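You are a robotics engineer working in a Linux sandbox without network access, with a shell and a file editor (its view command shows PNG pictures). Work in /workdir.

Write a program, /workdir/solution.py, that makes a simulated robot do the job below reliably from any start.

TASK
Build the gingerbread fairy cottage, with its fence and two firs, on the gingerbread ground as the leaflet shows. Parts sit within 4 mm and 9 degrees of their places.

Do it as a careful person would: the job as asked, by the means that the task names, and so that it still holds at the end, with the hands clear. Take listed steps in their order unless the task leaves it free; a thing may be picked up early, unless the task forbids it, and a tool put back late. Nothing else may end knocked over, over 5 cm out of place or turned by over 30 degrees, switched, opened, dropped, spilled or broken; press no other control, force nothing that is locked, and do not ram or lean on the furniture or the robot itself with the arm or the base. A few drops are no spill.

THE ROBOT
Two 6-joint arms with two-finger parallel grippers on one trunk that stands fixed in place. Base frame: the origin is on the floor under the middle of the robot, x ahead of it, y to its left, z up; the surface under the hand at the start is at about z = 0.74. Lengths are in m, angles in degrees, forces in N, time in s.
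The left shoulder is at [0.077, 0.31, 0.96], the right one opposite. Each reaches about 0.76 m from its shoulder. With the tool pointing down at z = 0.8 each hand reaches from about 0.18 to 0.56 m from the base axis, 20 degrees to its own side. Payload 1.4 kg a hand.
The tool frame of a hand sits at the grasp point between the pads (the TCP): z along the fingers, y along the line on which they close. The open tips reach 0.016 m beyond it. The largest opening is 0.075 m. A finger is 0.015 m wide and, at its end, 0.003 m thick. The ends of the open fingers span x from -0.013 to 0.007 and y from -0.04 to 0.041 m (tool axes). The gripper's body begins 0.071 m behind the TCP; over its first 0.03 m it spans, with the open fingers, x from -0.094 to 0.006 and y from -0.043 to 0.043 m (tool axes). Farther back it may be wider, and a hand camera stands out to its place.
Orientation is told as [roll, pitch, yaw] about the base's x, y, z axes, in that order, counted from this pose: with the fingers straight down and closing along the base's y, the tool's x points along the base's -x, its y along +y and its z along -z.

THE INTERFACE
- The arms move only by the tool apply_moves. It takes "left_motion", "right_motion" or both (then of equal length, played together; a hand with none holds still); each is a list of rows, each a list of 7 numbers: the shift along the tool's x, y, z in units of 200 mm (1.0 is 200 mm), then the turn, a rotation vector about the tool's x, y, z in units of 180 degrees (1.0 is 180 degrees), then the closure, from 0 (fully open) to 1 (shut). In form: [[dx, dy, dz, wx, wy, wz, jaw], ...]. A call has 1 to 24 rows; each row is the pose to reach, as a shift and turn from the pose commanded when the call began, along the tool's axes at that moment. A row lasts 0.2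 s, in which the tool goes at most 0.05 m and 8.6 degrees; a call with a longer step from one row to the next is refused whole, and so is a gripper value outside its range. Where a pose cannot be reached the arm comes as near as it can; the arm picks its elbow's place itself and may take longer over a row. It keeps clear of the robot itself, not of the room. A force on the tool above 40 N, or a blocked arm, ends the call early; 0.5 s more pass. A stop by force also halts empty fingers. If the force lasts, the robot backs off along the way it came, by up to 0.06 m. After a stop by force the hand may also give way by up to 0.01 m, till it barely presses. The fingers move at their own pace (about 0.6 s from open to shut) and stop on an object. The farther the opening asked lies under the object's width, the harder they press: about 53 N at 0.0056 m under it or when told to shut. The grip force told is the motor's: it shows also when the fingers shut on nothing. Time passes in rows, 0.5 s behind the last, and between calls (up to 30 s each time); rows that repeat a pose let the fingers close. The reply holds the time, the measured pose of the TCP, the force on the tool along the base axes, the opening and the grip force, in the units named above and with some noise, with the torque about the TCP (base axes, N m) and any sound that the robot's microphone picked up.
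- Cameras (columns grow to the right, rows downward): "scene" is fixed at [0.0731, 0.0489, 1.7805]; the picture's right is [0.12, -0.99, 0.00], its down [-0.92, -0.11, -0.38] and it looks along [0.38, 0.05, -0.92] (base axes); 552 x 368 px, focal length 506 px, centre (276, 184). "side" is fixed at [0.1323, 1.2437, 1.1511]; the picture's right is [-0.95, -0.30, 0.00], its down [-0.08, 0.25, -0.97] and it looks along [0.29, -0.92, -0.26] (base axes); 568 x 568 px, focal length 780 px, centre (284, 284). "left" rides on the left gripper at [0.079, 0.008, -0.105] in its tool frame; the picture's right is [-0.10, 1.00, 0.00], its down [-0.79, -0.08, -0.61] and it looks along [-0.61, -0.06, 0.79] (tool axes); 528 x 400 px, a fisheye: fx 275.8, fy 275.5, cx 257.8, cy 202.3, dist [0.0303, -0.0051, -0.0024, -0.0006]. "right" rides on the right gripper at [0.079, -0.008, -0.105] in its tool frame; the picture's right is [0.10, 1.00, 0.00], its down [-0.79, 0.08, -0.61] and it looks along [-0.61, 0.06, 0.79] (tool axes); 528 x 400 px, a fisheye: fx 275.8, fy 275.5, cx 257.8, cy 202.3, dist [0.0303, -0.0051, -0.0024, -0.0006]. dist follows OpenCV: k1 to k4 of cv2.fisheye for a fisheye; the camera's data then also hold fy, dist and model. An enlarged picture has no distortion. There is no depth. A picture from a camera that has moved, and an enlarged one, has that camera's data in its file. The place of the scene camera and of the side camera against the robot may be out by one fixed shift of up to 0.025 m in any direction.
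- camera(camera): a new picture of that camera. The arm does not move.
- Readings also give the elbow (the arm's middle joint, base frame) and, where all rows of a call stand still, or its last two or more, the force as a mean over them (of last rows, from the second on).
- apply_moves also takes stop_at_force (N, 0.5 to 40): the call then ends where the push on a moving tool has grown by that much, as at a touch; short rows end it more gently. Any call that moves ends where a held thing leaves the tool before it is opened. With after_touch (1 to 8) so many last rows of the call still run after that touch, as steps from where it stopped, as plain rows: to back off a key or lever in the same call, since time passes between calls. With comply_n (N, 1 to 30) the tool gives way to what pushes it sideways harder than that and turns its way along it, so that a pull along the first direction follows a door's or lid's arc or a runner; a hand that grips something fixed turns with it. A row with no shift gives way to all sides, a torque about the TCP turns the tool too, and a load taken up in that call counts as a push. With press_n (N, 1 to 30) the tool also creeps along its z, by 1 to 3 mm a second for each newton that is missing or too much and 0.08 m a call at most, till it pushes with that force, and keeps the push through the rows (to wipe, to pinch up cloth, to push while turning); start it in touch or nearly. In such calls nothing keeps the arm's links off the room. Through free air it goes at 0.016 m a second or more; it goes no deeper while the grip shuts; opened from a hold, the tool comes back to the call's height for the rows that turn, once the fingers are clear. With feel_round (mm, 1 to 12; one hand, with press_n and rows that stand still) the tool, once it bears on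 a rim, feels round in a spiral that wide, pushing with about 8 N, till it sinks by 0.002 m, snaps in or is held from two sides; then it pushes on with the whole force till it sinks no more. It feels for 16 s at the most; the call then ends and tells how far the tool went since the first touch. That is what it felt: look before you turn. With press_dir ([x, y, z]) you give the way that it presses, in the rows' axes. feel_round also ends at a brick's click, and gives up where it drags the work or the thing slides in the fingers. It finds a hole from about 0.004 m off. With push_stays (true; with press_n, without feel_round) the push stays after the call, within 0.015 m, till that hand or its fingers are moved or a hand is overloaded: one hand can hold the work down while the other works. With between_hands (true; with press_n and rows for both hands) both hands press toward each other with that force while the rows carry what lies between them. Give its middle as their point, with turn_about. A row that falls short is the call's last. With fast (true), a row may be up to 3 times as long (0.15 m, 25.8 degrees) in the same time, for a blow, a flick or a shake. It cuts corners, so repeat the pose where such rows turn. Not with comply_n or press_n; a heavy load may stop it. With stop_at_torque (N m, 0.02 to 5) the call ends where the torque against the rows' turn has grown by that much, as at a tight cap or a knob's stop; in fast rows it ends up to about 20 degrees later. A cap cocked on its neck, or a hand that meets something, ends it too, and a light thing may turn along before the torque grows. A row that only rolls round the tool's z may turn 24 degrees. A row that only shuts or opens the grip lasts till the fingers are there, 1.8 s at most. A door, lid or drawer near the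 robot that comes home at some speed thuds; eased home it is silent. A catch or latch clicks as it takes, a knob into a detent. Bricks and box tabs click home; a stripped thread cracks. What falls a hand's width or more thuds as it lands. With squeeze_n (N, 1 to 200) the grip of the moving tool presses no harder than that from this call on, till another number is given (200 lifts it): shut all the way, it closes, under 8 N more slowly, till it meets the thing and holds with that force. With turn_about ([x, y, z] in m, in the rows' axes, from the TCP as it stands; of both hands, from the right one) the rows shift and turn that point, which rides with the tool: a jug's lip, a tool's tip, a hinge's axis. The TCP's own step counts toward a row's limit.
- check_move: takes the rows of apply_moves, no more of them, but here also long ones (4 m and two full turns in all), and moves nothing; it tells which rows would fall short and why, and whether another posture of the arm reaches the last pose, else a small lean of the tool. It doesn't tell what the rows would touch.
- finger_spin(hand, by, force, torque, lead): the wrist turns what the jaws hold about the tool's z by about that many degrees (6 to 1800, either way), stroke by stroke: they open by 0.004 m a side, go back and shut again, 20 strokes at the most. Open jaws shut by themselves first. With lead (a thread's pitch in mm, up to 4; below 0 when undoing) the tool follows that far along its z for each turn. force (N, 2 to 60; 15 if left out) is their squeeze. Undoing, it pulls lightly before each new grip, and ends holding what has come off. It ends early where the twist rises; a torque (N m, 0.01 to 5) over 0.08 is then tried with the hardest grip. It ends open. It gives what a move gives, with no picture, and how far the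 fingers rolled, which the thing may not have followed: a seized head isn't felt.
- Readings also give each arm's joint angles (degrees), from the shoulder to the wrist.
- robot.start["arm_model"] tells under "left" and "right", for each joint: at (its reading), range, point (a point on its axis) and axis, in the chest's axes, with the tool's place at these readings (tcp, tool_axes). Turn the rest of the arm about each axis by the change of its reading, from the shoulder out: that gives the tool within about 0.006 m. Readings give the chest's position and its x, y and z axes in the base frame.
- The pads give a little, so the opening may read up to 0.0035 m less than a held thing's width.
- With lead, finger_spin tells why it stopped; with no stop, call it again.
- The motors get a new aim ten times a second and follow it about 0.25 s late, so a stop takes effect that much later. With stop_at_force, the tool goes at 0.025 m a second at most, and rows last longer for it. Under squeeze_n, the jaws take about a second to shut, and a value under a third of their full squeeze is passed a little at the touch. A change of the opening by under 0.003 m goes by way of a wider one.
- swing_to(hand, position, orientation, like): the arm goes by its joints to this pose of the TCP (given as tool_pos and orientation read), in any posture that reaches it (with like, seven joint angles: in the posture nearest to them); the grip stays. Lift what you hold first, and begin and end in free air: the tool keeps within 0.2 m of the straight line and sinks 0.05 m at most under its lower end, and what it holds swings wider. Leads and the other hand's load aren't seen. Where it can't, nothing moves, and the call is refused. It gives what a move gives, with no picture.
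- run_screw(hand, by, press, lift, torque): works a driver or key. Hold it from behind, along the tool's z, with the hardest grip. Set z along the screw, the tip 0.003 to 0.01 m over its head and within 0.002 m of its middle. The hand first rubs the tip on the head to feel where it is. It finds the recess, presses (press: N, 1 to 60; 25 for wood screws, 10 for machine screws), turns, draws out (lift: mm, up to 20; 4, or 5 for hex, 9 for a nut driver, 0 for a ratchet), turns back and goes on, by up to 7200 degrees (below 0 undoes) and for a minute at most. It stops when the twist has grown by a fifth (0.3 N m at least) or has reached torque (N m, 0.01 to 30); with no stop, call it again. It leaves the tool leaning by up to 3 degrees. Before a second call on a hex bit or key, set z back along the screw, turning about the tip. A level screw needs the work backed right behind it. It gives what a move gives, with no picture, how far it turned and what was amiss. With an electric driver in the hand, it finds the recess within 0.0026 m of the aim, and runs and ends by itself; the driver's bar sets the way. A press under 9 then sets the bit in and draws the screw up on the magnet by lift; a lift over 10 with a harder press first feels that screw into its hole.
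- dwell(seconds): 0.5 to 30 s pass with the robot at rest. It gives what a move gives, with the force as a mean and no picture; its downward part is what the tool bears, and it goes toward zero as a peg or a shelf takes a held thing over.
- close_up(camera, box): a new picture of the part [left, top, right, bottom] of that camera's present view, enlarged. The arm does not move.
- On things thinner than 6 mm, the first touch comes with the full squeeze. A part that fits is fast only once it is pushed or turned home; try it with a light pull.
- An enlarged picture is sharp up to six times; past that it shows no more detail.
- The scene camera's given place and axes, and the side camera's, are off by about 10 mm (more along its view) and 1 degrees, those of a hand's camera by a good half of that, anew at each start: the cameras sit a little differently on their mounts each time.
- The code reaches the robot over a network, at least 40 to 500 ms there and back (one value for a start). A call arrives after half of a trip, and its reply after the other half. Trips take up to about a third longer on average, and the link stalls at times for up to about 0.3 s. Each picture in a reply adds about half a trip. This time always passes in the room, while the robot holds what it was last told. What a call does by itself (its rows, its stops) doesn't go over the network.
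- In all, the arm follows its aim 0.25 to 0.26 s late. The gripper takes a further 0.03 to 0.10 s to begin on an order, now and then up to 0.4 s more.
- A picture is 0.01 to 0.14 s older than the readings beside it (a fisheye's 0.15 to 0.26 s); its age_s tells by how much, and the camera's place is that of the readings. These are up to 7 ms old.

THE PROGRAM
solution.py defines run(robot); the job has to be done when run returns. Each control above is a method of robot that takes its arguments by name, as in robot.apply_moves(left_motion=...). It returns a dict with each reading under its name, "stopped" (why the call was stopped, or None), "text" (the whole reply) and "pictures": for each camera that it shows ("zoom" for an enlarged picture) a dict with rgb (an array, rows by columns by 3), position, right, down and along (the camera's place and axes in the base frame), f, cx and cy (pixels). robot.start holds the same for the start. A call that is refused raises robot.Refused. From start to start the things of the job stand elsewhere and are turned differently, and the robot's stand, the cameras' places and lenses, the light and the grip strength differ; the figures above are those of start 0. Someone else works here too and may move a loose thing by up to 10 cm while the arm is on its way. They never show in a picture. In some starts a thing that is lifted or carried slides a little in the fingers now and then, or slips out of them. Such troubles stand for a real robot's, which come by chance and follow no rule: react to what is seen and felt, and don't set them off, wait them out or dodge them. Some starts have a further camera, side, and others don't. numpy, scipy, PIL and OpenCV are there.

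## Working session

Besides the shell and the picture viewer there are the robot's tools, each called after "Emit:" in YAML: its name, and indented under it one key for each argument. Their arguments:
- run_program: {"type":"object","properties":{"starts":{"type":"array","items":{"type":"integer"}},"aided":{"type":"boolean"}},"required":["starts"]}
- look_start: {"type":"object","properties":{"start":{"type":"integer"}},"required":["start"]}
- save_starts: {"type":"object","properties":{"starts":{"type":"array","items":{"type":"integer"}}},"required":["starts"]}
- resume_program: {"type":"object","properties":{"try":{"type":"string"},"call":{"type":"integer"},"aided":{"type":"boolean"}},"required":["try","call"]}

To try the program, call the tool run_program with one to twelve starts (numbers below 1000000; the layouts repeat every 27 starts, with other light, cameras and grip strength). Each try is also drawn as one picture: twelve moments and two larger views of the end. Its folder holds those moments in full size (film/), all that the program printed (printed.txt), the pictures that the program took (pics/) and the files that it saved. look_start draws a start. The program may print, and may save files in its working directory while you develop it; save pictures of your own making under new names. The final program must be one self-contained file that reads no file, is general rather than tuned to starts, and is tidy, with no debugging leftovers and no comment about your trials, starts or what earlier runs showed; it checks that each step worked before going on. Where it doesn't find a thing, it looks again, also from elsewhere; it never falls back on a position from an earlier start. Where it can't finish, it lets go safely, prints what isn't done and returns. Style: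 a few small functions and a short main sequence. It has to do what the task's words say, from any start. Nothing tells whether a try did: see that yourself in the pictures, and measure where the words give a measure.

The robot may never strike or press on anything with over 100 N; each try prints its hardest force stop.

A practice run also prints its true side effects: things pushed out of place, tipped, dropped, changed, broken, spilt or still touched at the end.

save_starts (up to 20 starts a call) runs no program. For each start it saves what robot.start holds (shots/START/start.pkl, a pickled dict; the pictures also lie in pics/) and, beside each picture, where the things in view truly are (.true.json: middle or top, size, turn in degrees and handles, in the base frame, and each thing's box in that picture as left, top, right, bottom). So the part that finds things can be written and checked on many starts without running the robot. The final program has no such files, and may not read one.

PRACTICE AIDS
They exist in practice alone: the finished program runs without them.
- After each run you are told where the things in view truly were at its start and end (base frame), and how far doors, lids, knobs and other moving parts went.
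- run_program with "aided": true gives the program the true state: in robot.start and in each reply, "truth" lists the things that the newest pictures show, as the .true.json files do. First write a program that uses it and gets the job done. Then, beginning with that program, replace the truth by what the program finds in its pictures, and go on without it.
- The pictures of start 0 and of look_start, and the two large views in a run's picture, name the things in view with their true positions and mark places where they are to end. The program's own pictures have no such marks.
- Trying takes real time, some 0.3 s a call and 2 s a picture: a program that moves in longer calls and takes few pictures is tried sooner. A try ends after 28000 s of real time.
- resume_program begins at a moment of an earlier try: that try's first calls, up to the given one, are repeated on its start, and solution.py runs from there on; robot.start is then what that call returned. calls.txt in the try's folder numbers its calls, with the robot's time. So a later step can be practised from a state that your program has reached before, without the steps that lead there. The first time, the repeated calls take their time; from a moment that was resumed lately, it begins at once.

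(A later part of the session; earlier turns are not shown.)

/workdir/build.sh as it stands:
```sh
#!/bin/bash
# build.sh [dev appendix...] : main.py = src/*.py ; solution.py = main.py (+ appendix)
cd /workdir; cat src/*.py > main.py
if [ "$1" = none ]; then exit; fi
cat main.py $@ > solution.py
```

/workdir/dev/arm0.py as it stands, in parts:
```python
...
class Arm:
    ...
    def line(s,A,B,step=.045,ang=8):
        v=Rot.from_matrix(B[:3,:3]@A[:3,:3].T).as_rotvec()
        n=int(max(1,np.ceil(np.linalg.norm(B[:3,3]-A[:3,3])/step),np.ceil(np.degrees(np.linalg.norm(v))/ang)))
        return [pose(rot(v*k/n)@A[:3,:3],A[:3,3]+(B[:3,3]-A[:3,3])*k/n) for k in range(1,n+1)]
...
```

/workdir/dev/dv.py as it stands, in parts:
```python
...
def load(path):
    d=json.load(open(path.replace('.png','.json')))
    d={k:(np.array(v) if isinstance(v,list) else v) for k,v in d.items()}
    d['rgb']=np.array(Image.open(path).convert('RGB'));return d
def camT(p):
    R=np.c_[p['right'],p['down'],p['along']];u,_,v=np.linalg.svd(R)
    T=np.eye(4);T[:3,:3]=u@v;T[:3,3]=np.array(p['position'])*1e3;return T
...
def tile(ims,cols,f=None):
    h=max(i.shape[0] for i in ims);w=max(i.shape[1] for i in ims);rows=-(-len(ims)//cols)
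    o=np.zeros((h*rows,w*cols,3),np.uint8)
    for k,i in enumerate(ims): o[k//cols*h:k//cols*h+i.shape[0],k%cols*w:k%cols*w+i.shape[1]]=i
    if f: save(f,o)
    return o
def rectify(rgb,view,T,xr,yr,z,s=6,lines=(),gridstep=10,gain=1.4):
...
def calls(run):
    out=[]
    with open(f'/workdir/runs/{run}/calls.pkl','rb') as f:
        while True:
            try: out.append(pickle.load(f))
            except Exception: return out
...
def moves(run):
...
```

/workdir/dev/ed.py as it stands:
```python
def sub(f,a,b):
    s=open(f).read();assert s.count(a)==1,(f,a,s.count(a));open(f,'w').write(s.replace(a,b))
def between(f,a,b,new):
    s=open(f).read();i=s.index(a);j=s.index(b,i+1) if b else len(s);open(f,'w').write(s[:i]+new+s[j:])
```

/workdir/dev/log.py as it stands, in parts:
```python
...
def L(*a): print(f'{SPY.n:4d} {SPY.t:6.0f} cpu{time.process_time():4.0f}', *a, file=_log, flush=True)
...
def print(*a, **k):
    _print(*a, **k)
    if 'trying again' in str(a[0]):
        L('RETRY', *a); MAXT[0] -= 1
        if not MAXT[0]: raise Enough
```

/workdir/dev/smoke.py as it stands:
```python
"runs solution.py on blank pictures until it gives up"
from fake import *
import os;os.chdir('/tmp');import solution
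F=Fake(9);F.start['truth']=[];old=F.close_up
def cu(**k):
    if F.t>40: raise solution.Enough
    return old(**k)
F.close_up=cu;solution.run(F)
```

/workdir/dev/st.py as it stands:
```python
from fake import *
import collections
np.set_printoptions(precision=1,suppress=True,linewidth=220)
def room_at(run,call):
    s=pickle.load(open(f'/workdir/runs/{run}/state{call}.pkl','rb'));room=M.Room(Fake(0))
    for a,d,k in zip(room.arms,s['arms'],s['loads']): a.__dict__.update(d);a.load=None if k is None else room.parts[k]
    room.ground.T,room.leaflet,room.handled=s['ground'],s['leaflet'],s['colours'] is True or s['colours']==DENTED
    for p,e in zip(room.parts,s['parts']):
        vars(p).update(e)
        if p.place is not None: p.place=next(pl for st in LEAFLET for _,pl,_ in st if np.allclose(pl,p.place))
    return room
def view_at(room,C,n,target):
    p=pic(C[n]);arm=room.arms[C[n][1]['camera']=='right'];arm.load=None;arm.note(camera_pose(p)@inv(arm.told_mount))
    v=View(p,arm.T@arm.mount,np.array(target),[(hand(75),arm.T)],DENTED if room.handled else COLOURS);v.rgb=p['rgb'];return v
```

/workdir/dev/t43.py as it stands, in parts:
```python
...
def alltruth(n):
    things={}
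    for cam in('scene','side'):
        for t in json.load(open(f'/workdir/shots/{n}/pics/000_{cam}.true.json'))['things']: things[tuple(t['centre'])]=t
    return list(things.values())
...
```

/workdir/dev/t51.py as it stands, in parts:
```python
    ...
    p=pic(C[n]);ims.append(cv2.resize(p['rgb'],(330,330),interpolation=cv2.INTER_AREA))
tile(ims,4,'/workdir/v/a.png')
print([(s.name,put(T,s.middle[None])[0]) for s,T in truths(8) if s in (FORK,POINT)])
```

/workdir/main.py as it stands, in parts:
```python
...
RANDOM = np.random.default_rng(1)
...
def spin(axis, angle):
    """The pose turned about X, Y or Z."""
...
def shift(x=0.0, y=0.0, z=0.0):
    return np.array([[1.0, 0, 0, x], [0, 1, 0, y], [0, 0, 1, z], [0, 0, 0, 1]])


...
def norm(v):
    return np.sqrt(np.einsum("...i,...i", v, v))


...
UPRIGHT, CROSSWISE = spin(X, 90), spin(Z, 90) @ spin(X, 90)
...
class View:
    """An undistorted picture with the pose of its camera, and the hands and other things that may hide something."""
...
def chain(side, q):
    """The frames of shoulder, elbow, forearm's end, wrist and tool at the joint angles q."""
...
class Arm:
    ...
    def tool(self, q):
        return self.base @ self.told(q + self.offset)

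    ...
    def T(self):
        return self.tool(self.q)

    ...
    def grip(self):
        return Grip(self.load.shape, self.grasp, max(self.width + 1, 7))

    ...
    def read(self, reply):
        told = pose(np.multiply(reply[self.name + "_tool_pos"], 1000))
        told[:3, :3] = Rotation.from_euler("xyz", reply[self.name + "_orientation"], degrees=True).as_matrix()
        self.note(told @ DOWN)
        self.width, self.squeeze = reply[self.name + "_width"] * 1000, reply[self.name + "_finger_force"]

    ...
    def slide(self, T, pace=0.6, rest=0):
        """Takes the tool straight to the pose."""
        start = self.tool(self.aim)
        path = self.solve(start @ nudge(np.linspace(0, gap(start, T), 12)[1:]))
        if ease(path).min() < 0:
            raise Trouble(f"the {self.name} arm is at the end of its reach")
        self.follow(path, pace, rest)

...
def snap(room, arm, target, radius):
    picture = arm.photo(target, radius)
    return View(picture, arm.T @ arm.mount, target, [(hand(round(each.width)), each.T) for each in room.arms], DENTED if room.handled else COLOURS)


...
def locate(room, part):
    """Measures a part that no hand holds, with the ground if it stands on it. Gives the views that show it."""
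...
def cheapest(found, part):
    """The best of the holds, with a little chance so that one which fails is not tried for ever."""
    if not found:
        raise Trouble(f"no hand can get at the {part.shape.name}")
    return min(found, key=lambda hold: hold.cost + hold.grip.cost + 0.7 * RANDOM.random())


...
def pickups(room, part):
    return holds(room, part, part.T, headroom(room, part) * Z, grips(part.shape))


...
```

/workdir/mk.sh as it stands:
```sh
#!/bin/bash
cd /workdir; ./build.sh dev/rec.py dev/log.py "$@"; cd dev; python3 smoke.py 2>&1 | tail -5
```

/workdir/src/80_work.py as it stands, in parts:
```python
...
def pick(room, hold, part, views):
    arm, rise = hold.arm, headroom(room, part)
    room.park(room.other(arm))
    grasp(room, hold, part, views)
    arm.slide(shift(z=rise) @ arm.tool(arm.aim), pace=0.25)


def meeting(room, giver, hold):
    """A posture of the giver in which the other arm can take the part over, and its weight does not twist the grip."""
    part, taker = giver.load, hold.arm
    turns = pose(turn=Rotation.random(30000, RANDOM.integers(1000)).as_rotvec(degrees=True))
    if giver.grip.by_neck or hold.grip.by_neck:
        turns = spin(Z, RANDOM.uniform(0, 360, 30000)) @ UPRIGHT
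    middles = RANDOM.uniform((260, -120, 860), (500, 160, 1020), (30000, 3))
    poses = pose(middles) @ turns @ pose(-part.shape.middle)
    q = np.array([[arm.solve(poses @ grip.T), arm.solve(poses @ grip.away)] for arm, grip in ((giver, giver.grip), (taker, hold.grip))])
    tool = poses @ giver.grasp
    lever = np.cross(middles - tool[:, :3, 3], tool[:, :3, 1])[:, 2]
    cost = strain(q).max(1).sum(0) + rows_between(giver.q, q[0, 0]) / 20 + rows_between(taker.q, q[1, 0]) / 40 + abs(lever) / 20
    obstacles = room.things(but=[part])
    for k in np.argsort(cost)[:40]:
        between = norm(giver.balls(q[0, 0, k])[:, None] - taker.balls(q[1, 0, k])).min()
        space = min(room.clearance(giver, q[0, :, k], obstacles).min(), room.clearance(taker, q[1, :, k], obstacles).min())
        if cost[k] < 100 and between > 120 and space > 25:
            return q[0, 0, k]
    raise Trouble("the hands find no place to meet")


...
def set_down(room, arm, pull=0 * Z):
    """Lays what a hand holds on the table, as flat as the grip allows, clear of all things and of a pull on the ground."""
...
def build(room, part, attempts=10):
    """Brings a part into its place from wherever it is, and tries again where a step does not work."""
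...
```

```bash
cd /workdir; cat > /tmp/e5.py <<'EOF'
exec(open('dev/ed.py').read())
W='src/80_work.py'
sub(W,'''    if giver.grip.by_neck or hold.grip.by_neck:
        turns = spin(Z, RANDOM.uniform(0, 360, 30000)) @ UPRIGHT
''','''    turns[::3] = spin(Z, RANDOM.uniform(0, 360, 10000)) @ UPRIGHT
''')
sub(W,''' + abs(lever) / 20
    obstacles''',''' + abs(lever) / 20
    cost += 10 * (1 - poses[:, 2, 1]) * (giver.grip.by_neck or hold.grip.by_neck)
    obstacles''')
EOF
python3 /tmp/e5.py; cat dev/rec.py | sed -n 1,60p | cut -c1-200; cat > dev/exp24.py <<'EOF'
import os
if 'start35' in os.getcwd():
    def assemble(room):
        for k in (9, 10, 11, 5):
            part = room.parts[k]
            if k != 10:
              try:
                views = locate(room, part)
                hold = cheapest([h for h in pickups(room, part) if h.grip.by_neck], part); arm = hold.arm
                pick(room, hold, part, views)
                arm.slide(shift(0, 0, 70) @ arm.tool(arm.aim))
                arm.slide(shift(-120, 0, 0) @ arm.tool(arm.aim))
                T0 = arm.tool(arm.aim)
                for ang in 0, 25, 50, -25, -50, 0:
                    try: arm.slide(T0 @ shift(z=10) @ spin(Y, ang) @ shift(z=-10), rest=3)
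                    except Trouble: continue
                    snap(room, arm, part.centre, 70)
                    t = min(SPY.truth, key=lambda t: norm(np.array(t['centre']) * 1e3 - part.centre))
                    L('EXP', part.shape.name, hold.grip.T[:3, 2], ang, 'rigid tilt', round(np.degrees(np.arccos(part.T[2, 1]))), t['name'], t.get('tilt'), arm.width)
                if k == 9: set_down(room, arm)
              except Trouble as e: L('EXP trouble', e)
            build(room, part)
EOF
./mk.sh dev/exp24.py
```

```text
# ======== development only
import pickle, time, os, traceback
LOG = []
class Spy:
    def __init__(s, robot):
        s.robot = robot; s.start = robot.start; s.Refused = robot.Refused; s.truth = {}; s.n = 0; s.t = 0; s.wait = 0; s.last = robot.start
        s.f = open('calls.pkl', 'wb'); s.note(robot.start, 'start', {})
    def note(s, r, name, kw):
        d = {k: v for k, v in r.items() if k != 'pictures'}
        d['pictures'] = {k: {**p, 'rgb': cv2.imencode('.png', np.uint8(p['rgb']))[1]} for k, p in r.get('pictures', {}).items()}
        pickle.dump((name, kw, d), s.f); s.f.flush(); s.t = r.get('t', s.t)
        if 'truth' in r: s.truth = r['truth']
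        if 'left_width' in r: s.last = r
    def __getattr__(s, name):
        def call(**kw):
            r = getattr(s.robot, name)(**kw); s.n += 1; s.note(r, name, kw); return r
        return call
def truth_pose(t):
    n = t['name']; c = np.array(t['centre']) * 1e3; yaw = t.get('yaw', 0)
    if 'ground' in n: return GROUND, pose((c[0], c[1], LAWN)) @ spin(Z, yaw)
    if 'roof' in n and 'board' not in n: return ROOF, pose(c - (0, 0, 9)) @ spin(Z, yaw)
    if 'roll' in n: return ROLL, pose(c) @ spin(Z, yaw) @ spin(X, 90)
    for key, shape in (('doorway', DOORWAY_GABLE), ('window', WINDOW_GABLE), ('wall', WALL), ('cottage door', DOOR), ('fence', FENCE), ('forked', FORK), ('pointed', POINT)):
        if key in n: return shape, pose(c) @ spin(Z, yaw) @ spin(X, 90 - t['tilt']) @ pose(-shape.middle)
    return None, None
end t=46 calls=17 cpu=3 built=0 
```

```bash
cd /workdir; python3 - <<'EOF'
import json
for t in json.load(open('shots/8/pics/000_scene.true.json'))['things']:
    if 'ground' in t['name']: print(t['centre'])
s=open('dev/exp24.py').read()
s=s.replace("import os\nif 'start35' in os.getcwd():\n    def assemble(room):\n","_assemble = assemble\nif 1:\n    def assemble(room):\n        if not any('ground' in t['name'] and norm(np.array(t['centre'][:2]) - G8) < 0.004 for t in SPY.start.get('truth', [])): return _assemble(room)\n")
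c=[t['centre'][:2] for t in json.load(open('shots/8/pics/000_scene.true.json'))['things'] if 'ground' in t['name']][0]
open('dev/exp24.py','w').write(f'G8 = {c}\n'+s)
EOF
./mk.sh dev/exp24.py
```

```text
[0.476, 0.065, 0.751]
end t=46 calls=17 cpu=2 built=0 
```

Emit:
run_program:
  starts: [8,4,2,27,28,34]
  aided: true

```text
start 8: the program ran to its end; ended at 772 s after 318 calls; force stops 0; side effects: hut roof on the floor; picture: runs/024_start8/film.png
truly, at the start (base frame, m): gingerbread ground middle [0.476, 0.065, 0.751], turned -93.0 degrees; doorway gable middle [0.515, 0.381, 0.811], turned -100.0 degrees; window gable middle [0.564, 0.373, 0.811], turned -100.0 degrees; cottage door middle [0.476, -0.213, 0.775], turned -100.0 degrees; cottage fence middle [0.46, -0.308, 0.771], turned -100.0 degrees; cottage wall middle [0.412, 0.399, 0.776], turned -100.0 degrees; forked fir half middle [0.524, -0.231, 0.788], turned -100.0 degrees; pointed fir half middle [0.573, -0.239, 0.792], turned -100.0 degrees; cottage wall middle [0.461, 0.391, 0.776], turned -100.0 degrees; forked fir half middle [0.506, -0.333, 0.788], turned -100.0 degrees; pointed fir half middle [0.555, -0.342, 0.792], turned -100.0 degrees; cottage roof middle [0.284, 0.369, 0.76], turned -155.0 degrees; cottage roof middle [0.255, 0.217, 0.76], turned -176.0 degrees; wafer ridge roll middle [0.289, -0.143, 0.761], turned -78.0 degrees; moss brownie middle [0.338, -0.48, 0.758], turned -90.0 degrees; marble roof board middle [0.284, 0.331, 0.744], turned -91.0 degrees
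truly, at the end (base frame, m): gingerbread ground middle [0.39, 0.058, 0.751], turned -98.0 degrees; doorway gable middle [0.515, 0.381, 0.811], turned -100.0 degrees; window gable middle [0.564, 0.373, 0.811], turned -100.0 degrees; cottage door middle [0.361, 0.139, 0.779], turned -8.0 degrees; cottage fence middle [0.459, -0.308, 0.771], turned -100.0 degrees; cottage wall middle [0.412, 0.399, 0.776], turned -100.0 degrees; forked fir half middle [0.331, -0.033, 0.792], turned -98.0 degrees; pointed fir half middle [0.573, -0.239, 0.792], turned -100.0 degrees; cottage wall middle [0.461, 0.391, 0.776], turned -100.0 degrees; forked fir half middle [0.429, -0.042, 0.792], turned 82.0 degrees; pointed fir half middle [0.429, -0.042, 0.808], turned -8.0 degrees; cottage roof middle [0.271, 0.373, 0.76], turned -162.0 degrees; cottage roof middle [0.258, 0.792, 0.012], turned -151.0 degrees; wafer ridge roll middle [0.289, -0.143, 0.761], turned -78.0 degrees; moss brownie middle [0.338, -0.48, 0.758], turned -90.0 degrees; marble roof board middle [0.267, 0.335, 0.744], turned -98.0 degrees
the left arm was stopped: left hand out of reach, approached as far as the arm can; trying again
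end t=772 calls=318 cpu=184 built=4 door[-0.  1.  0.]t0 fork[ 0. -1.  0.]t0 fork[-1.  1.  0.]t0 poin[-1.  1.  0.]t0

start 4: the program ran to its end; ended at 1509 s after 640 calls; force stops 0; side effects: hut ridge broken; picture: runs/024_start4/film.png
truly, at the start (base frame, m): gingerbread ground middle [0.522, 0.049, 0.751], turned -90.0 degrees; doorway gable middle [0.659, 0.393, 0.811], turned -84.0 degrees; window gable middle [0.709, 0.398, 0.811], turned -84.0 degrees; cottage door middle [0.503, -0.226, 0.775], turned -79.0 degrees; cottage fence middle [0.521, -0.321, 0.771], turned -79.0 degrees; cottage wall middle [0.555, 0.383, 0.776], turned -84.0 degrees; forked fir half middle [0.554, -0.226, 0.788], turned -79.0 degrees; pointed fir half middle [0.603, -0.217, 0.792], turned -79.0 degrees; cottage wall middle [0.605, 0.388, 0.776], turned -84.0 degrees; forked fir half middle [0.573, -0.329, 0.788], turned -79.0 degrees; pointed fir half middle [0.623, -0.319, 0.792], turned -79.0 degrees; cottage roof middle [0.382, 0.487, 0.76], turned 64.0 degrees; cottage roof middle [0.388, 0.295, 0.76], turned 0.0 degrees; wafer ridge roll middle [0.354, -0.015, 0.746], turned 0.0 degrees; marble roof board middle [0.388, 0.37, 0.744], turned -90.0 degrees; moss brownie middle [0.438, -0.48, 0.758], turned -90.0 degrees
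truly, at the end (base frame, m): gingerbread ground middle [0.375, 0.045, 0.751], turned -91.0 degrees; doorway gable middle [0.361, 0.099, 0.815], turned -91.0 degrees; window gable middle [0.442, 0.098, 0.815], turned -91.0 degrees; cottage door middle [0.336, 0.121, 0.779], turned -1.0 degrees; cottage fence middle [0.295, 0.046, 0.775], turned 89.0 degrees; cottage wall middle [0.4, 0.057, 0.792], turned 179.0 degrees; forked fir half middle [0.553, -0.227, 0.788], turned -79.0 degrees; pointed fir half middle [0.602, -0.217, 0.792], turned -79.0 degrees; cottage wall middle [0.402, 0.141, 0.792], turned 179.0 degrees; forked fir half middle [0.573, -0.329, 0.788], turned -79.0 degrees; pointed fir half middle [0.622, -0.319, 0.792], turned -79.0 degrees; cottage roof middle [0.401, 0.056, 0.855], turned -91.0 degrees; cottage roof middle [0.402, 0.141, 0.855], turned -91.0 degrees; wafer ridge roll middle [0.355, -0.203, 0.743], turned -6.0 degrees; marble wafer board middle [0.408, -0.232, 0.748], turned -92.0 degrees; fir drying rack middle [0.563, -0.278, 0.749], turned -79.0 degrees
the fingers missed the ridge roll; trying again
the ridge roll has moved; trying again
the fingers missed the ridge roll; trying again
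the doorway gable is no longer where it was; trying again
another part rests on the window gable; trying again
something is in the way of the fingers at the ridge roll; trying again
the ridge roll has moved; trying again
the fingers missed the ridge roll; trying again
the fingers missed the ridge roll; trying again
end t=1509 calls=640 cpu=363 built=8 door[1. 0. 0.]t0 wind[1. 1. 0.]t0 door[1. 1. 0.]t0 fenc[ 0. -0.  0.]t0 wall[ 1. -0.  0.]t0 wall[-0.  0.  0.]t0 roof[3. 1. 1.]t45 roof[-1.  0.  1.]t45

start 2: the program ran to its end; ended at 774 s after 364 calls; force stops 0; side effects: hut fence is still touched; picture: runs/024_start2/film.png
truly, at the start (base frame, m): gingerbread ground middle [0.537, 0.172, 0.751], turned -176.0 degrees; doorway gable middle [0.605, 0.404, 0.811], turned -95.0 degrees; window gable middle [0.655, 0.4, 0.811], turned -95.0 degrees; cottage door middle [0.486, -0.133, 0.775], turned -82.0 degrees; cottage fence middle [0.5, -0.229, 0.771], turned -82.0 degrees; cottage wall middle [0.501, 0.412, 0.776], turned -95.0 degrees; forked fir half middle [0.537, -0.135, 0.788], turned -82.0 degrees; pointed fir half middle [0.586, -0.128, 0.792], turned -82.0 degrees; cottage wall middle [0.551, 0.408, 0.776], turned -95.0 degrees; forked fir half middle [0.552, -0.238, 0.788], turned -82.0 degrees; pointed fir half middle [0.602, -0.231, 0.792], turned -82.0 degrees; cottage roof middle [0.437, 0.607, 0.76], turned -98.0 degrees; cottage roof middle [0.376, 0.447, 0.76], turned -15.0 degrees; wafer ridge roll middle [0.604, -0.014, 0.746], turned -81.0 degrees; moss brownie middle [0.438, -0.38, 0.758], turned -90.0 degrees; green brownie box right front ear middle [0.395, -0.591, 0.741], turned to -0.0 degrees (shut 90.0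, open 0.0)
truly, at the end (base frame, m): gingerbread ground middle [0.41, 0.103, 0.751], turned -178.0 degrees; doorway gable middle [0.464, 0.12, 0.815], turned -177.0 degrees; window gable middle [0.468, 0.04, 0.815], turned -178.0 degrees; cottage door middle [0.486, -0.133, 0.775], turned -82.0 degrees; cottage fence middle [0.407, 0.181, 0.796], turned -177.0 degrees; cottage wall middle [0.508, 0.081, 0.792], turned 92.0 degrees; forked fir half middle [0.537, -0.135, 0.788], turned -82.0 degrees; pointed fir half middle [0.586, -0.128, 0.792], turned -82.0 degrees; cottage wall middle [0.424, 0.077, 0.792], turned 93.0 degrees; forked fir half middle [0.552, -0.238, 0.788], turned -82.0 degrees; pointed fir half middle [0.602, -0.231, 0.792], turned -81.0 degrees; cottage roof middle [0.437, 0.607, 0.76], turned -98.0 degrees; cottage roof middle [0.376, 0.447, 0.76], turned -15.0 degrees; wafer ridge roll middle [0.604, -0.014, 0.746], turned -81.0 degrees; marble roof board middle [0.388, 0.47, 0.744], turned -90.0 degrees; gable drying rack middle [0.575, 0.407, 0.749], turned -95.0 degrees
truly, parts that move: green brownie box right front ear turns from 90 (shut) to 0 (open) degrees: -0 at the start, -0 to -0 on the way, -0 at the end
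something is in the way of the fingers at the ground; trying again
the doorway gable slipped out of the left hand; trying again
the right arm is at the end of its reach; trying again
the right arm is at the end of its reach; trying again
the right arm is at the end of its reach; trying again
the right arm is at the end of its reach; trying again
the right arm is at the end of its reach; trying again
the right arm is at the end of its reach; trying again
the right arm is at the end of its reach; trying again
end t=774 calls=364 cpu=201 built=4 door[ 0. -0.  0.]t0 wind[-1. -0.  0.]t0 fenc[ 0.  2. 22.]t2 wall[-1.  0.  0.]t0 wall[1. 1. 0.]t0

start 27: the program ran to its end; ended at 1777 s after 862 calls; force stops 0; side effects: hut door broken; picture: runs/024_start27/film.png
truly, at the start (base frame, m): gingerbread ground middle [0.47, 0.077, 0.751], turned -9.0 degrees; doorway gable middle [0.563, 0.382, 0.811], turned -111.0 degrees; window gable middle [0.61, 0.365, 0.811], turned -111.0 degrees; cottage door middle [0.451, -0.148, 0.775], turned -95.0 degrees; cottage fence middle [0.442, -0.245, 0.771], turned -95.0 degrees; cottage wall middle [0.465, 0.419, 0.776], turned -111.0 degrees; forked fir half middle [0.5, -0.163, 0.788], turned -95.0 degrees; pointed fir half middle [0.55, -0.168, 0.792], turned -95.0 degrees; cottage wall middle [0.512, 0.402, 0.776], turned -111.0 degrees; forked fir half middle [0.49, -0.267, 0.788], turned -95.0 degrees; pointed fir half middle [0.54, -0.271, 0.792], turned -95.0 degrees; cottage roof middle [0.326, 0.446, 0.76], turned 2.0 degrees; cottage roof middle [0.331, 0.296, 0.76], turned 2.0 degrees; wafer ridge roll middle [0.301, -0.168, 0.752], turned 88.0 degrees; moss brownie middle [0.388, -0.43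, 0.758], turned -90.0 degrees; marble roof board middle [0.329, 0.371, 0.744], turned -88.0 degrees
truly, at the end (base frame, m): gingerbread ground middle [0.349, 0.084, 0.751], turned -14.0 degrees; doorway gable middle [0.293, 0.082, 0.815], turned 166.0 degrees; window gable middle [0.312, 0.16, 0.815], turned 166.0 degrees; cottage door middle [0.266, 0.064, 0.779], turned -107.0 degrees; cottage fence middle [0.328, 0.006, 0.775], turned -14.0 degrees; cottage wall middle [0.342, 0.112, 0.792], turned 76.0 degrees; forked fir half middle [0.434, 0.016, 0.792], turned -14.0 degrees; pointed fir half middle [0.434, 0.017, 0.808], turned -105.0 degrees; cottage wall middle [0.263, 0.132, 0.792], turned 76.0 degrees; forked fir half middle [0.455, 0.11, 0.792], turned -14.0 degrees; pointed fir half middle [0.455, 0.11, 0.808], turned -104.0 degrees; cottage roof middle [0.344, 0.112, 0.855], turned -14.0 degrees; cottage roof middle [0.261, 0.131, 0.855], turned 166.0 degrees; wafer ridge roll middle [0.303, 0.121, 0.887], turned 166.0 degrees; marble roof board middle [0.329, 0.371, 0.744], turned -88.0 degrees; marble wafer board middle [0.356, -0.166, 0.748], turned -95.0 degrees
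the left arm was stopped: left hand out of reach, approached as far as the arm can; trying again
the fingers missed the doorway gable; trying again
the left arm was stopped: stopped in row 1 (left hand): the held thing left the tool; the commanded pose is now the measured one; trying again
the doorway gable slipped out of the left hand; trying again
the door does not go in; trying again
the roof cannot be made out over its place; trying again
no hand can get at the doorway gable; trying again
another part rests on the door; trying again
another part rests on the roof; trying again
end t=1777 calls=862 cpu=483 built=13 door[ 1. -0.  0.]t0 wind[ 1. -0.  0.]t0 door[0. 2. 0.]t0 fenc[-2. -1.  0.]t0 wall[0. 0. 0.]t0 fork[ 1. -0.  0.]t0 poin[1. 1. 0.]t0 wall[1. 1. 0.]t0 fork[ 2. -1.  0.]t0 poin[ 2. -1.  0.]t0 roof[2. 1. 1.]t45 roof[-1. -1.  1.]t45 ridg[ 1. -0.  0.]t79

start 28: the program ran to its end; ended at 2198 s after 981 calls; force stops 0; side effects: none; picture: runs/024_start28/film.png
truly, at the start (base frame, m): gingerbread ground middle [0.528, 0.126, 0.751], turned -88.0 degrees; doorway gable middle [0.576, 0.446, 0.811], turned -83.0 degrees; window gable middle [0.625, 0.452, 0.811], turned -83.0 degrees; cottage door middle [0.454, -0.169, 0.775], turned -69.0 degrees; cottage fence middle [0.488, -0.26, 0.771], turned -69.0 degrees; cottage wall middle [0.472, 0.433, 0.776], turned -83.0 degrees; forked fir half middle [0.504, -0.161, 0.788], turned -69.0 degrees; pointed fir half middle [0.551, -0.143, 0.792], turned -69.0 degrees; cottage wall middle [0.521, 0.439, 0.776], turned -83.0 degrees; forked fir half middle [0.54, -0.258, 0.788], turned -69.0 degrees; pointed fir half middle [0.587, -0.241, 0.792], turned -69.0 degrees; cottage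 roof middle [0.322, 0.551, 0.76], turned 102.0 degrees; cottage roof middle [0.331, 0.152, 0.752], turned -6.0 degrees; wafer ridge roll middle [0.366, -0.278, 0.754], turned -25.0 degrees; marble roof board middle [0.348, 0.456, 0.744], turned -86.0 degrees; moss brownie middle [0.388, -0.43, 0.758], turned -90.0 degrees
truly, at the end (base frame, m): gingerbread ground middle [0.43, 0.084, 0.751], turned -89.0 degrees; doorway gable middle [0.413, 0.138, 0.815], turned -89.0 degrees; window gable middle [0.494, 0.14, 0.815], turned -89.0 degrees; cottage door middle [0.388, 0.16, 0.779], turned 0.0 degrees; cottage fence middle [0.349, 0.084, 0.775], turned 91.0 degrees; cottage wall middle [0.455, 0.098, 0.792], turned -179.0 degrees; forked fir half middle [0.483, -0.01, 0.792], turned -89.0 degrees; pointed fir half middle [0.482, -0.01, 0.808], turned 1.0 degrees; cottage wall middle [0.453, 0.181, 0.792], turned -179.0 degrees; forked fir half middle [0.386, -0.015, 0.792], turned -89.0 degrees; pointed fir half middle [0.385, -0.014, 0.808], turned 1.0 degrees; cottage roof middle [0.454, 0.097, 0.855], turned -89.0 degrees; cottage roof middle [0.454, 0.181, 0.855], turned 91.0 degrees; wafer ridge roll middle [0.453, 0.139, 0.887], turned -89.0 degrees; marble roof board middle [0.348, 0.456, 0.744], turned -86.0 degrees; moss brownie middle [0.388, -0.43, 0.758], turned -90.0 degrees
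truly, parts that move: green brownie box right front ear turns from 90 (shut) to 0 (open) degrees: -0 at the start, -0 to -0 on the way, -0 at the end; green brownie box wall top turns from 90 (shut) to 0 (open) degrees: -0 at the start, -0 to -0 on the way, -0 at the end; green brownie box inner wall turns from 90 (shut) to 0 (open) degrees: -0 at the start, -0 to -0 on the way, -0 at the end; green brownie box right side turns from 90 (shut) to 0 (open) degrees: -0 at the start, -0 to -0 on the way, -0 at the end; green brownie box right back ear turns from 90 (shut) to 0 (open) degrees: 0 at the start, 0 to 0 on the way, 0 at the end; green brownie box front wall turns from 90 (shut) to 0 (open) degrees: -0 at the start, -0 to -0 on the way, -0 at the end
the window gable does not go in; trying again
the roof slipped out of the left hand; trying again
the window gable is not to be found; trying again
the window gable is not to be found; trying again
the window gable is not to be found; trying again
the window gable is not to be found; trying again
The window gable may not sit well.
end t=2198 calls=981 cpu=425 built=13 door[ 1. -1.  0.]t0 wind[ 0. -0.  0.]t0 door[-1.  0.  0.]t0 fenc[-1. -1.  0.]t0 wall[0. 0. 0.]t0 fork[-0. -1.  0.]t0 poin[-0. -1.  0.]t0 wall[-0. -0.  0.]t0 fork[ 0. -1.  0.]t0 poin[-1. -1.  0.]t0 roof[ 1. -1.  1.]t45 roof[-1.  1.  1.]t45 ridg[ 0. -1.  0.]t11

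start 34: the program ran to its end; ended at 1528 s after 737 calls; force stops 0; side effects: hut ridge broken; picture: runs/024_start34/film.png
truly, at the start (base frame, m): gingerbread ground middle [0.495, 0.099, 0.751], turned -95.0 degrees; doorway gable middle [0.568, 0.428, 0.811], turned -88.0 degrees; window gable middle [0.617, 0.429, 0.811], turned -88.0 degrees; cottage door middle [0.458, -0.128, 0.775], turned -90.0 degrees; cottage fence middle [0.458, -0.225, 0.771], turned -90.0 degrees; cottage wall middle [0.463, 0.424, 0.776], turned -88.0 degrees; forked fir half middle [0.508, -0.138, 0.788], turned -90.0 degrees; pointed fir half middle [0.558, -0.138, 0.792], turned -90.0 degrees; cottage wall middle [0.513, 0.426, 0.776], turned -88.0 degrees; forked fir half middle [0.508, -0.242, 0.788], turned -90.0 degrees; pointed fir half middle [0.558, -0.242, 0.792], turned -90.0 degrees; cottage roof middle [0.328, 0.52, 0.76], turned 133.0 degrees; cottage roof middle [0.344, 0.354, 0.76], turned 4.0 degrees; wafer ridge roll middle [0.648, -0.346, 0.746], turned 123.0 degrees; marble roof board middle [0.338, 0.428, 0.744], turned -86.0 degrees; moss brownie middle [0.388, -0.43, 0.758], turned -90.0 degrees
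truly, at the end (base frame, m): gingerbread ground middle [0.394, 0.098, 0.751], turned -96.0 degrees; doorway gable middle [0.384, 0.153, 0.815], turned -95.0 degrees; window gable middle [0.466, 0.146, 0.815], turned -95.0 degrees; cottage door middle [0.36, 0.178, 0.779], turned 174.0 degrees; cottage fence middle [0.314, 0.107, 0.775], turned 84.0 degrees; cottage wall middle [0.421, 0.108, 0.792], turned 174.0 degrees; forked fir half middle [0.508, -0.138, 0.788], turned -90.0 degrees; pointed fir half middle [0.558, -0.138, 0.792], turned -90.0 degrees; cottage wall middle [0.429, 0.192, 0.792], turned 174.0 degrees; forked fir half middle [0.509, -0.242, 0.788], turned -90.0 degrees; pointed fir half middle [0.559, -0.242, 0.792], turned -90.0 degrees; cottage roof middle [0.421, 0.107, 0.855], turned -95.0 degrees; cottage roof middle [0.428, 0.192, 0.855], turned 85.0 degrees; wafer ridge roll middle [0.656, -0.352, 0.746], turned 123.0 degrees; toadstool brownie middle [0.508, -0.43, 0.758], turned -90.0 degrees; marble brownie board middle [0.448, -0.43, 0.744], turned -90.0 degrees
the left arm was stopped: left hand out of reach, approached as far as the arm can; trying again
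the doorway gable slipped out of the left hand; trying again
the left arm was stopped: stopped in row 5 (left hand): the held thing left the tool; the commanded pose is now the measured one; trying again
the doorway gable slipped out of the left hand; trying again
the right arm is at the end of its reach; trying again
the fingers missed the ridge roll; trying again
the fingers missed the ridge roll; trying again
the fingers missed the ridge roll; trying again
the fingers missed the ridge roll; trying again
end t=1528 calls=737 cpu=293 built=8 door[ 1. -1.  0.]t0 wind[-0.  2.  0.]t2 door[-0. -1.  0.]t0 fenc[-1. -1.  0.]t0 wall[1. 1. 0.]t0 wall[-1. -0.  0.]t0 roof[2. 1. 1.]t45 roof[-1. -1.  1.]t45
```

```bash
cd /workdir; ./lg 024_start8 | head -40 | cut -c1-170; grep EXP runs/024_start8/log.txt | sed 's/cpu *[0-9]* //; s/  */ /g' | cut -c1-150
```

```text
 71 179 STATE surveyed
 71 179 pull [-111.5 11.7 0.] [476.5 68.3] -93
 73 213 measure True [73] roof [0.78] moved [0.3 -0.5 -1.3 0.2 0 -0.2]
 76 221 measure True [73, 76] roof [0.78 0.76] moved [-0.6 1.5 1.2 0 0.1 0.1]
 79 228 stroke passed 1.7 sq 30.4/0 tool [1.1 0.3 1.7 0 -0.1 -0.2] F [-0.7, 0.8, 1.9]
 80 231 clasp -> 17.2 6.8
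 87 246 let_go left 30
 89 250 measure True [89] ground [0.74] moved [-1.1 -0.2 -0.5 0 -0.1 -0.3]
 91 254 measure True [89, 91] ground [0.75 0.73] moved [-0.3 0 -0.8 0 0.1 0.1]
 94 261 stroke passed -5.4 sq 74.9/0 tool [-1.8 2.5 -5.4 -1 0.1 -0.1] F [-1.2, 0.5, 3.3]
 95 264 stroke passed 1.4 sq 75.0/0 tool [1.3 -2.5 1.4 0.8 0.1 0.2] F [-1.3, 0.5, 0.8]
 96 267 stroke passed 1.7 sq 75.0/0 tool [1 -0.7 1.7 0.3 0 -0.1] F [-0.3, 1.0, 0.3]
 103 284 tow TROUBLE the left arm was stopped: left hand out of reach, approached as far as the arm can
 103 284 RETRY the left arm was stopped: left hand out of reach, approached as far as the arm can; trying again
 103 284 pull [0 0 0.] [386.7 69.8] -93
 103 284 STATE drawn
 105 317 measure True [105] forked fir half [0.62] moved [-2 -2.1 -0.7 -0.3 -0.2 -0.7]
 108 324 measure True [105, 108] forked fir half [0.61 0.61] moved [-0.3 0.4 -0.3 0 0 0.3]
 111 331 stroke passed 2.1 sq 50.1/0 tool [1.8 -0.4 1.9 0.1 0.3 -0.1] F [-3.4, 0.0, -0.1]
 112 334 clasp -> 36.9 8.0
 117 342 EXP forked fir half [0 -1 -0.2] 0 rigid tilt 0 forked fir half 1 36.900000000000006
 119 346 EXP forked fir half [0 -1 -0.2] -25 rigid tilt 25 forked fir half 26 36.900000000000006
 121 349 EXP forked fir half [0 -1 -0.2] -50 rigid tilt 50 forked fir half 51 36.900000000000006
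 123 353 EXP forked fir half [0 -1 -0.2] 0 rigid tilt 0 forked fir half 2 36.900000000000006
 129 366 let_go right 50
 131 369 measure True [131] forked fir half [0.83] moved [-0.2 -9.7 -25.7 -34.7 0.5 0.3]
 131 369 plan forked fir half right w48 tips [0 4 -2.5] z [0 0 -1.] cost 6.7; left w38 tips [0 62.1 3.4] z [0 -0.95 0.31] cost 0.8;
 134 385 measure True [131, 134] forked fir half [0.82 0.86] moved [-0.2 1 -1.3 -0.1 -0.3 0.1]
 137 392 stroke passed -0.7 sq 60.0/0 tool [-0.6 1.5 -0.7 -0.1 -0.2 -0.1] F [-1.3, -1.0, 3.4]
 138 395 clasp -> 46.3 5.2
 143 405 measure True [143, 141] forked fir half [0.72 0.81] moved [-3.2 2.9 0.1 -1.1 0.3 3.7]
 145 410 measure True [143, 141, 145] forked fir half [0.79 0.79 0.79] moved [1.8 -0.6 1.1 -0.5 0.2 0.2]
 148 417 stroke passed 1.2 sq 50.9/0 tool [0.7 0.3 1.1 -0.1 0.1 0.] F [-3.0, 1.5, -1.0]
 149 420 clasp -> 35.3 7.5
 153 427 let_go right 59
 158 440 measure True [157, 158] forked fir half [0.29 0.65] moved [0.1 2.6 -0.6 0.5 -0.2 -1.3] ground [0.72 0.54] moved [3.2 4.4 0.8 0 0 -4.7]
 160 446 stroke passed 0.6 sq 35.7/10 load [1 -0.5 0.5 0.1 0.1 0.1] F [0.2, -0.1, 2.5]
 161 448 start_in False [-0.3 13.1 1.3 -0.2 -0.1 -3.7] F [0.3, -1.4, 2.6]
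 164 450 measure True [163, 164] forked fir half [0.42 0.71] moved [0 0.2 -0.5 0.6 0.4 0.1] ground [0.84 0.8] moved [4.9 -0.2 0.3 0 0 -0.1]
 166 455 stroke passed 0.6 sq 35.8/10 load [0.1 -0.6 1.7 -0.4 -0.1 -0.1] F [-2.9, 3.0, 1.2]
 117 342 EXP forked fir half [ 0. -1. -0.2] 0 rigid tilt 0 forked fir half 1 36.900000000000006
 119 346 EXP forked fir half [ 0. -1. -0.2] -25 rigid tilt 25 forked fir half 26 36.900000000000006
 121 349 EXP forked fir half [ 0. -1. -0.2] -50 rigid tilt 50 forked fir half 51 36.900000000000006
 123 353 EXP forked fir half [ 0. -1. -0.2] 0 rigid tilt 0 forked fir half 2 36.900000000000006
 222 558 EXP pointed fir half [ 0. -1. -0.3] 0 rigid tilt 0 pointed fir half 2 37.6
 224 562 EXP pointed fir half [ 0. -1. -0.3] 25 rigid tilt 25 pointed fir half 23 37.6
 226 566 EXP pointed fir half [ 0. -1. -0.3] -25 rigid tilt 24 pointed fir half 26 37.6
 228 570 EXP pointed fir half [ 0. -1. -0.3] -50 rigid tilt 50 pointed fir half 51 37.6
 230 574 EXP pointed fir half [ 0. -1. -0.3] 0 rigid tilt 0 pointed fir half 2 37.6
 264 646 EXP door [ 0. -1. -0.] 0 rigid tilt 1 cottage door 0 27.900000000000002
 266 649 EXP door [ 0. -1. -0.] -25 rigid tilt 24 cottage door 24 27.900000000000002
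 268 652 EXP door [ 0. -1. -0.] -50 rigid tilt 49 cottage door 49 27.900000000000002
 270 656 EXP door [ 0. -1. -0.] 0 rigid tilt 1 cottage door 0 27.900000000000002
```

```bash
cd /workdir/dev; cat > t54.py <<'EOF'
from st import *
run,a,b=sys.argv[1],int(sys.argv[2]),int(sys.argv[3]);C=calls(run)
for i,side,aims,q,d in moves(run):
    if a<=i<=b:
        h='left' if side>0 else 'right'
        print(i,f"{d['t']:.0f}",h[0],len(aims)-1,'aim',chain(side,aims[-1])[-1][:3,3].round(),'at',(np.array(d[h+'_tool_pos'])*1e3).round(),'q',q.round(),'w',round(d[h+'_width']*1e3,1),'F',np.round(d[h+'_contact_force']),(d['stopped'] or '')[:40],[k[:60] for k in d if 'reach' in k])
for i in range(a,b+1):
    if C[i][0]=='close_up' and len(sys.argv)>4: print(i,[(t['name'][-8:],(np.array(t['centre'])*1e3).round()) for t in C[i][2].get('truth',[]) if sys.argv[4] in t['name']])
EOF
python3 t54.py 024_start8 80 104 roof; ls ../runs/024_start8/film | head -20
```

```text
80 231 l 8 aim [255. 216. 774.] at [254. 216. 775.] q [ 14.  37. 117.  49.  82.  16.] w 17.2 F [-0. -0.  1.]  []
81 233 l 5 aim [255. 216. 809.] at [254. 216. 805.] q [ 14.  32. 116.  54.  82.  16.] w 17.2 F [-0. -0. -2.]  []
82 237 l 10 aim [298. 582. 818.] at [300. 579. 818.] q [-35.  44.  90.  58. 110. -59.] w 17.2 F [-2. -1.  0.]  []
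83 240 l 7 aim [298. 582. 768.] at [301. 581. 770.] q [-35.  50.  91.  50. 110. -59.] w 17.2 F [-1. -1. -0.]  []
84 240 l 1 aim [301. 581. 770.] at [303. 580. 769.] q [-35.  50.  91.  50. 110. -59.] w 17.2 F [ 2.  2. -1.]  []
85 242 l 4 aim [301. 581. 770.] at [302. 581. 770.] q [-35.  50.  91.  50. 110. -59.] w 22.2 F [ 0.  0. -0.]  []
86 244 l 1 aim [301. 581. 770.] at [302. 581. 770.] q [-35.  50.  91.  50. 110. -59.] w 30.1 F [ 0. -0. -0.]  []
87 246 l 6 aim [315. 574. 801.] at [314. 573. 800.] q [-33.  47.  88.  57. 109. -57.] w 30.1 F [ 4.  2. -2.]  []
88 250 l 14 aim [435. 349. 933.] at [436. 349. 933.] q [-25.   5. 124.  22.  35. -77.] w 30.1 F [1. 0. 1.]  []
90 254 l 12 aim [363.  68. 811.] at [364.  68. 814.] q [ 40.  43.  84.  59.  83. -55.] w 75.0 F [-1.  0.  0.]  []
92 256 l 2 aim [363.  68. 810.] at [364.  67. 813.] q [ 40.  43.  84.  59.  83. -55.] w 75.0 F [-1. -0.  1.]  []
93 258 l 3 aim [360.  68. 791.] at [361.  67. 794.] q [ 40.  45.  86.  55.  83. -54.] w 75.0 F [1. 0. 0.]  []
94 261 l 12 aim [357.  69. 775.] at [361.  66. 784.] q [ 41.  45.  87.  53.  84. -53.] w 74.9 F [-1.  0.  3.]  []
95 264 l 12 aim [355.  70. 775.] at [355.  69. 778.] q [ 40.  46.  88.  53.  83. -54.] w 75.0 F [-1.  0.  1.]  []
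96 267 l 12 aim [357.  69. 775.] at [357.  69. 777.] q [ 40.  46.  88.  52.  83. -54.] w 75.0 F [-0.  1.  0.]  []
97 271 l 15 aim [295.  75. 775.] at [323.  66. 776.] q [ 45.  37. 104.  39.  86. -49.] w 75.0 F [ 6. -2. -0.]  []
98 275 l 14 aim [244.  80. 775.] at [281.  64. 778.] q [ 50.  31. 114.  33.  86. -44.] w 75.0 F [ 6. -0. -1.]  []
99 277 l 12 aim [207.  96. 775.] at [263.  68. 778.] q [ 52.  27. 120.  29.  86. -43.] w 75.0 F [ 6. -1.  0.]  ['left hand out of reach, approached as far as the arm can']
102 282 l 2 aim [266.  68. 779.] at [266.  68. 778.] q [ 52.  27. 120.  29.  87. -43.] w 75.0 F [ 1.  0. -0.]  []
103 284 l 4 aim [267.  71. 810.] at [265.  72. 808.] q [ 52.  23. 119.  35.  87. -43.] w 75.0 F [ 0.  0. -1.]  []
104 317 r 12 aim [ 491. -360.  881.] at [ 492. -364.  881.] q [-20.  24. 107.  24.  71.  59.] w 74.9 F [-1.  0.  0.]  []
89 [('age roof', array([284., 369., 760.])), ('age roof', array([258., 792.,  12.])), ('of board', array([284., 331., 744.]))]
91 [('age roof', array([284., 369., 760.])), ('age roof', array([258., 792.,  12.])), ('of board', array([284., 331., 744.]))]
00_0s.png
01_21s.png
02_54s.png
03_93s.png
04_124s.png
05_162s.png
06_225s.png
07_280s.png
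08_382s.png
09_527s.png
10_657s.png
11_772s.png
```

```bash
cd /workdir/dev; cat > t55.py <<'EOF'
from st import *
ims=[]
for n in range(14):
    p=load(f'/workdir/shots/{n}/pics/000_scene.png');v=View(p,camT(p),np.array([400,0,740]))
    im=rectify(p['rgb'],v,shift(z=740)@spin(Z,-90),(-800,800),(100,900),0,s=0.21,gridstep=0,gain=1.2)
    for y in(-400,0,400,500,600): cv2.line(im,(int((800-y)*.21),0),(int((800-y)*.21),6),(255,0,0))
    for x in(200,300): cv2.line(im,(0,int((900-x)*.21)),(6,int((900-x)*.21)),(255,0,0))
    cv2.putText(im,str(n),(2,12),0,.45,(255,255,0));ims.append(im)
    th={}
    for cam in('scene','side'):
        for t in json.load(open(f'/workdir/shots/{n}/pics/000_{cam}.true.json'))['things']: th[t['name']]=t
    print(n,[(k.split()[-2][:5],np.round(np.array(t['centre'][:2])*1e3).astype(int).tolist(),np.round(np.array(t['size'][:2])*1e3).astype(int).tolist()) for k,t in th.items() if 'board' in k and 'brownie' not in k])
tile(ims,4,'/workdir/v/a.png')
EOF
python3 t55.py
```

```text
0 [('roof', [329, 371], [280, 100])]
1 [('roof', [348, 456], [280, 100])]
2 []
3 [('roof', [352, 483], [280, 100])]
4 [('roof', [388, 370], [280, 100])]
5 [('roof', [345, 435], [280, 100])]
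6 [('roof', [268, 362], [280, 100])]
7 []
8 [('roof', [284, 331], [280, 100])]
9 [('roof', [241, 284], [280, 100]), ('wafer', [248, -280], [160, 60])]
10 [('roof', [344, 348], [280, 100])]
11 [('wafer', [248, -280], [160, 60])]
12 [('roof', [335, 431], [280, 100])]
13 [('roof', [339, 419], [280, 100])]
```

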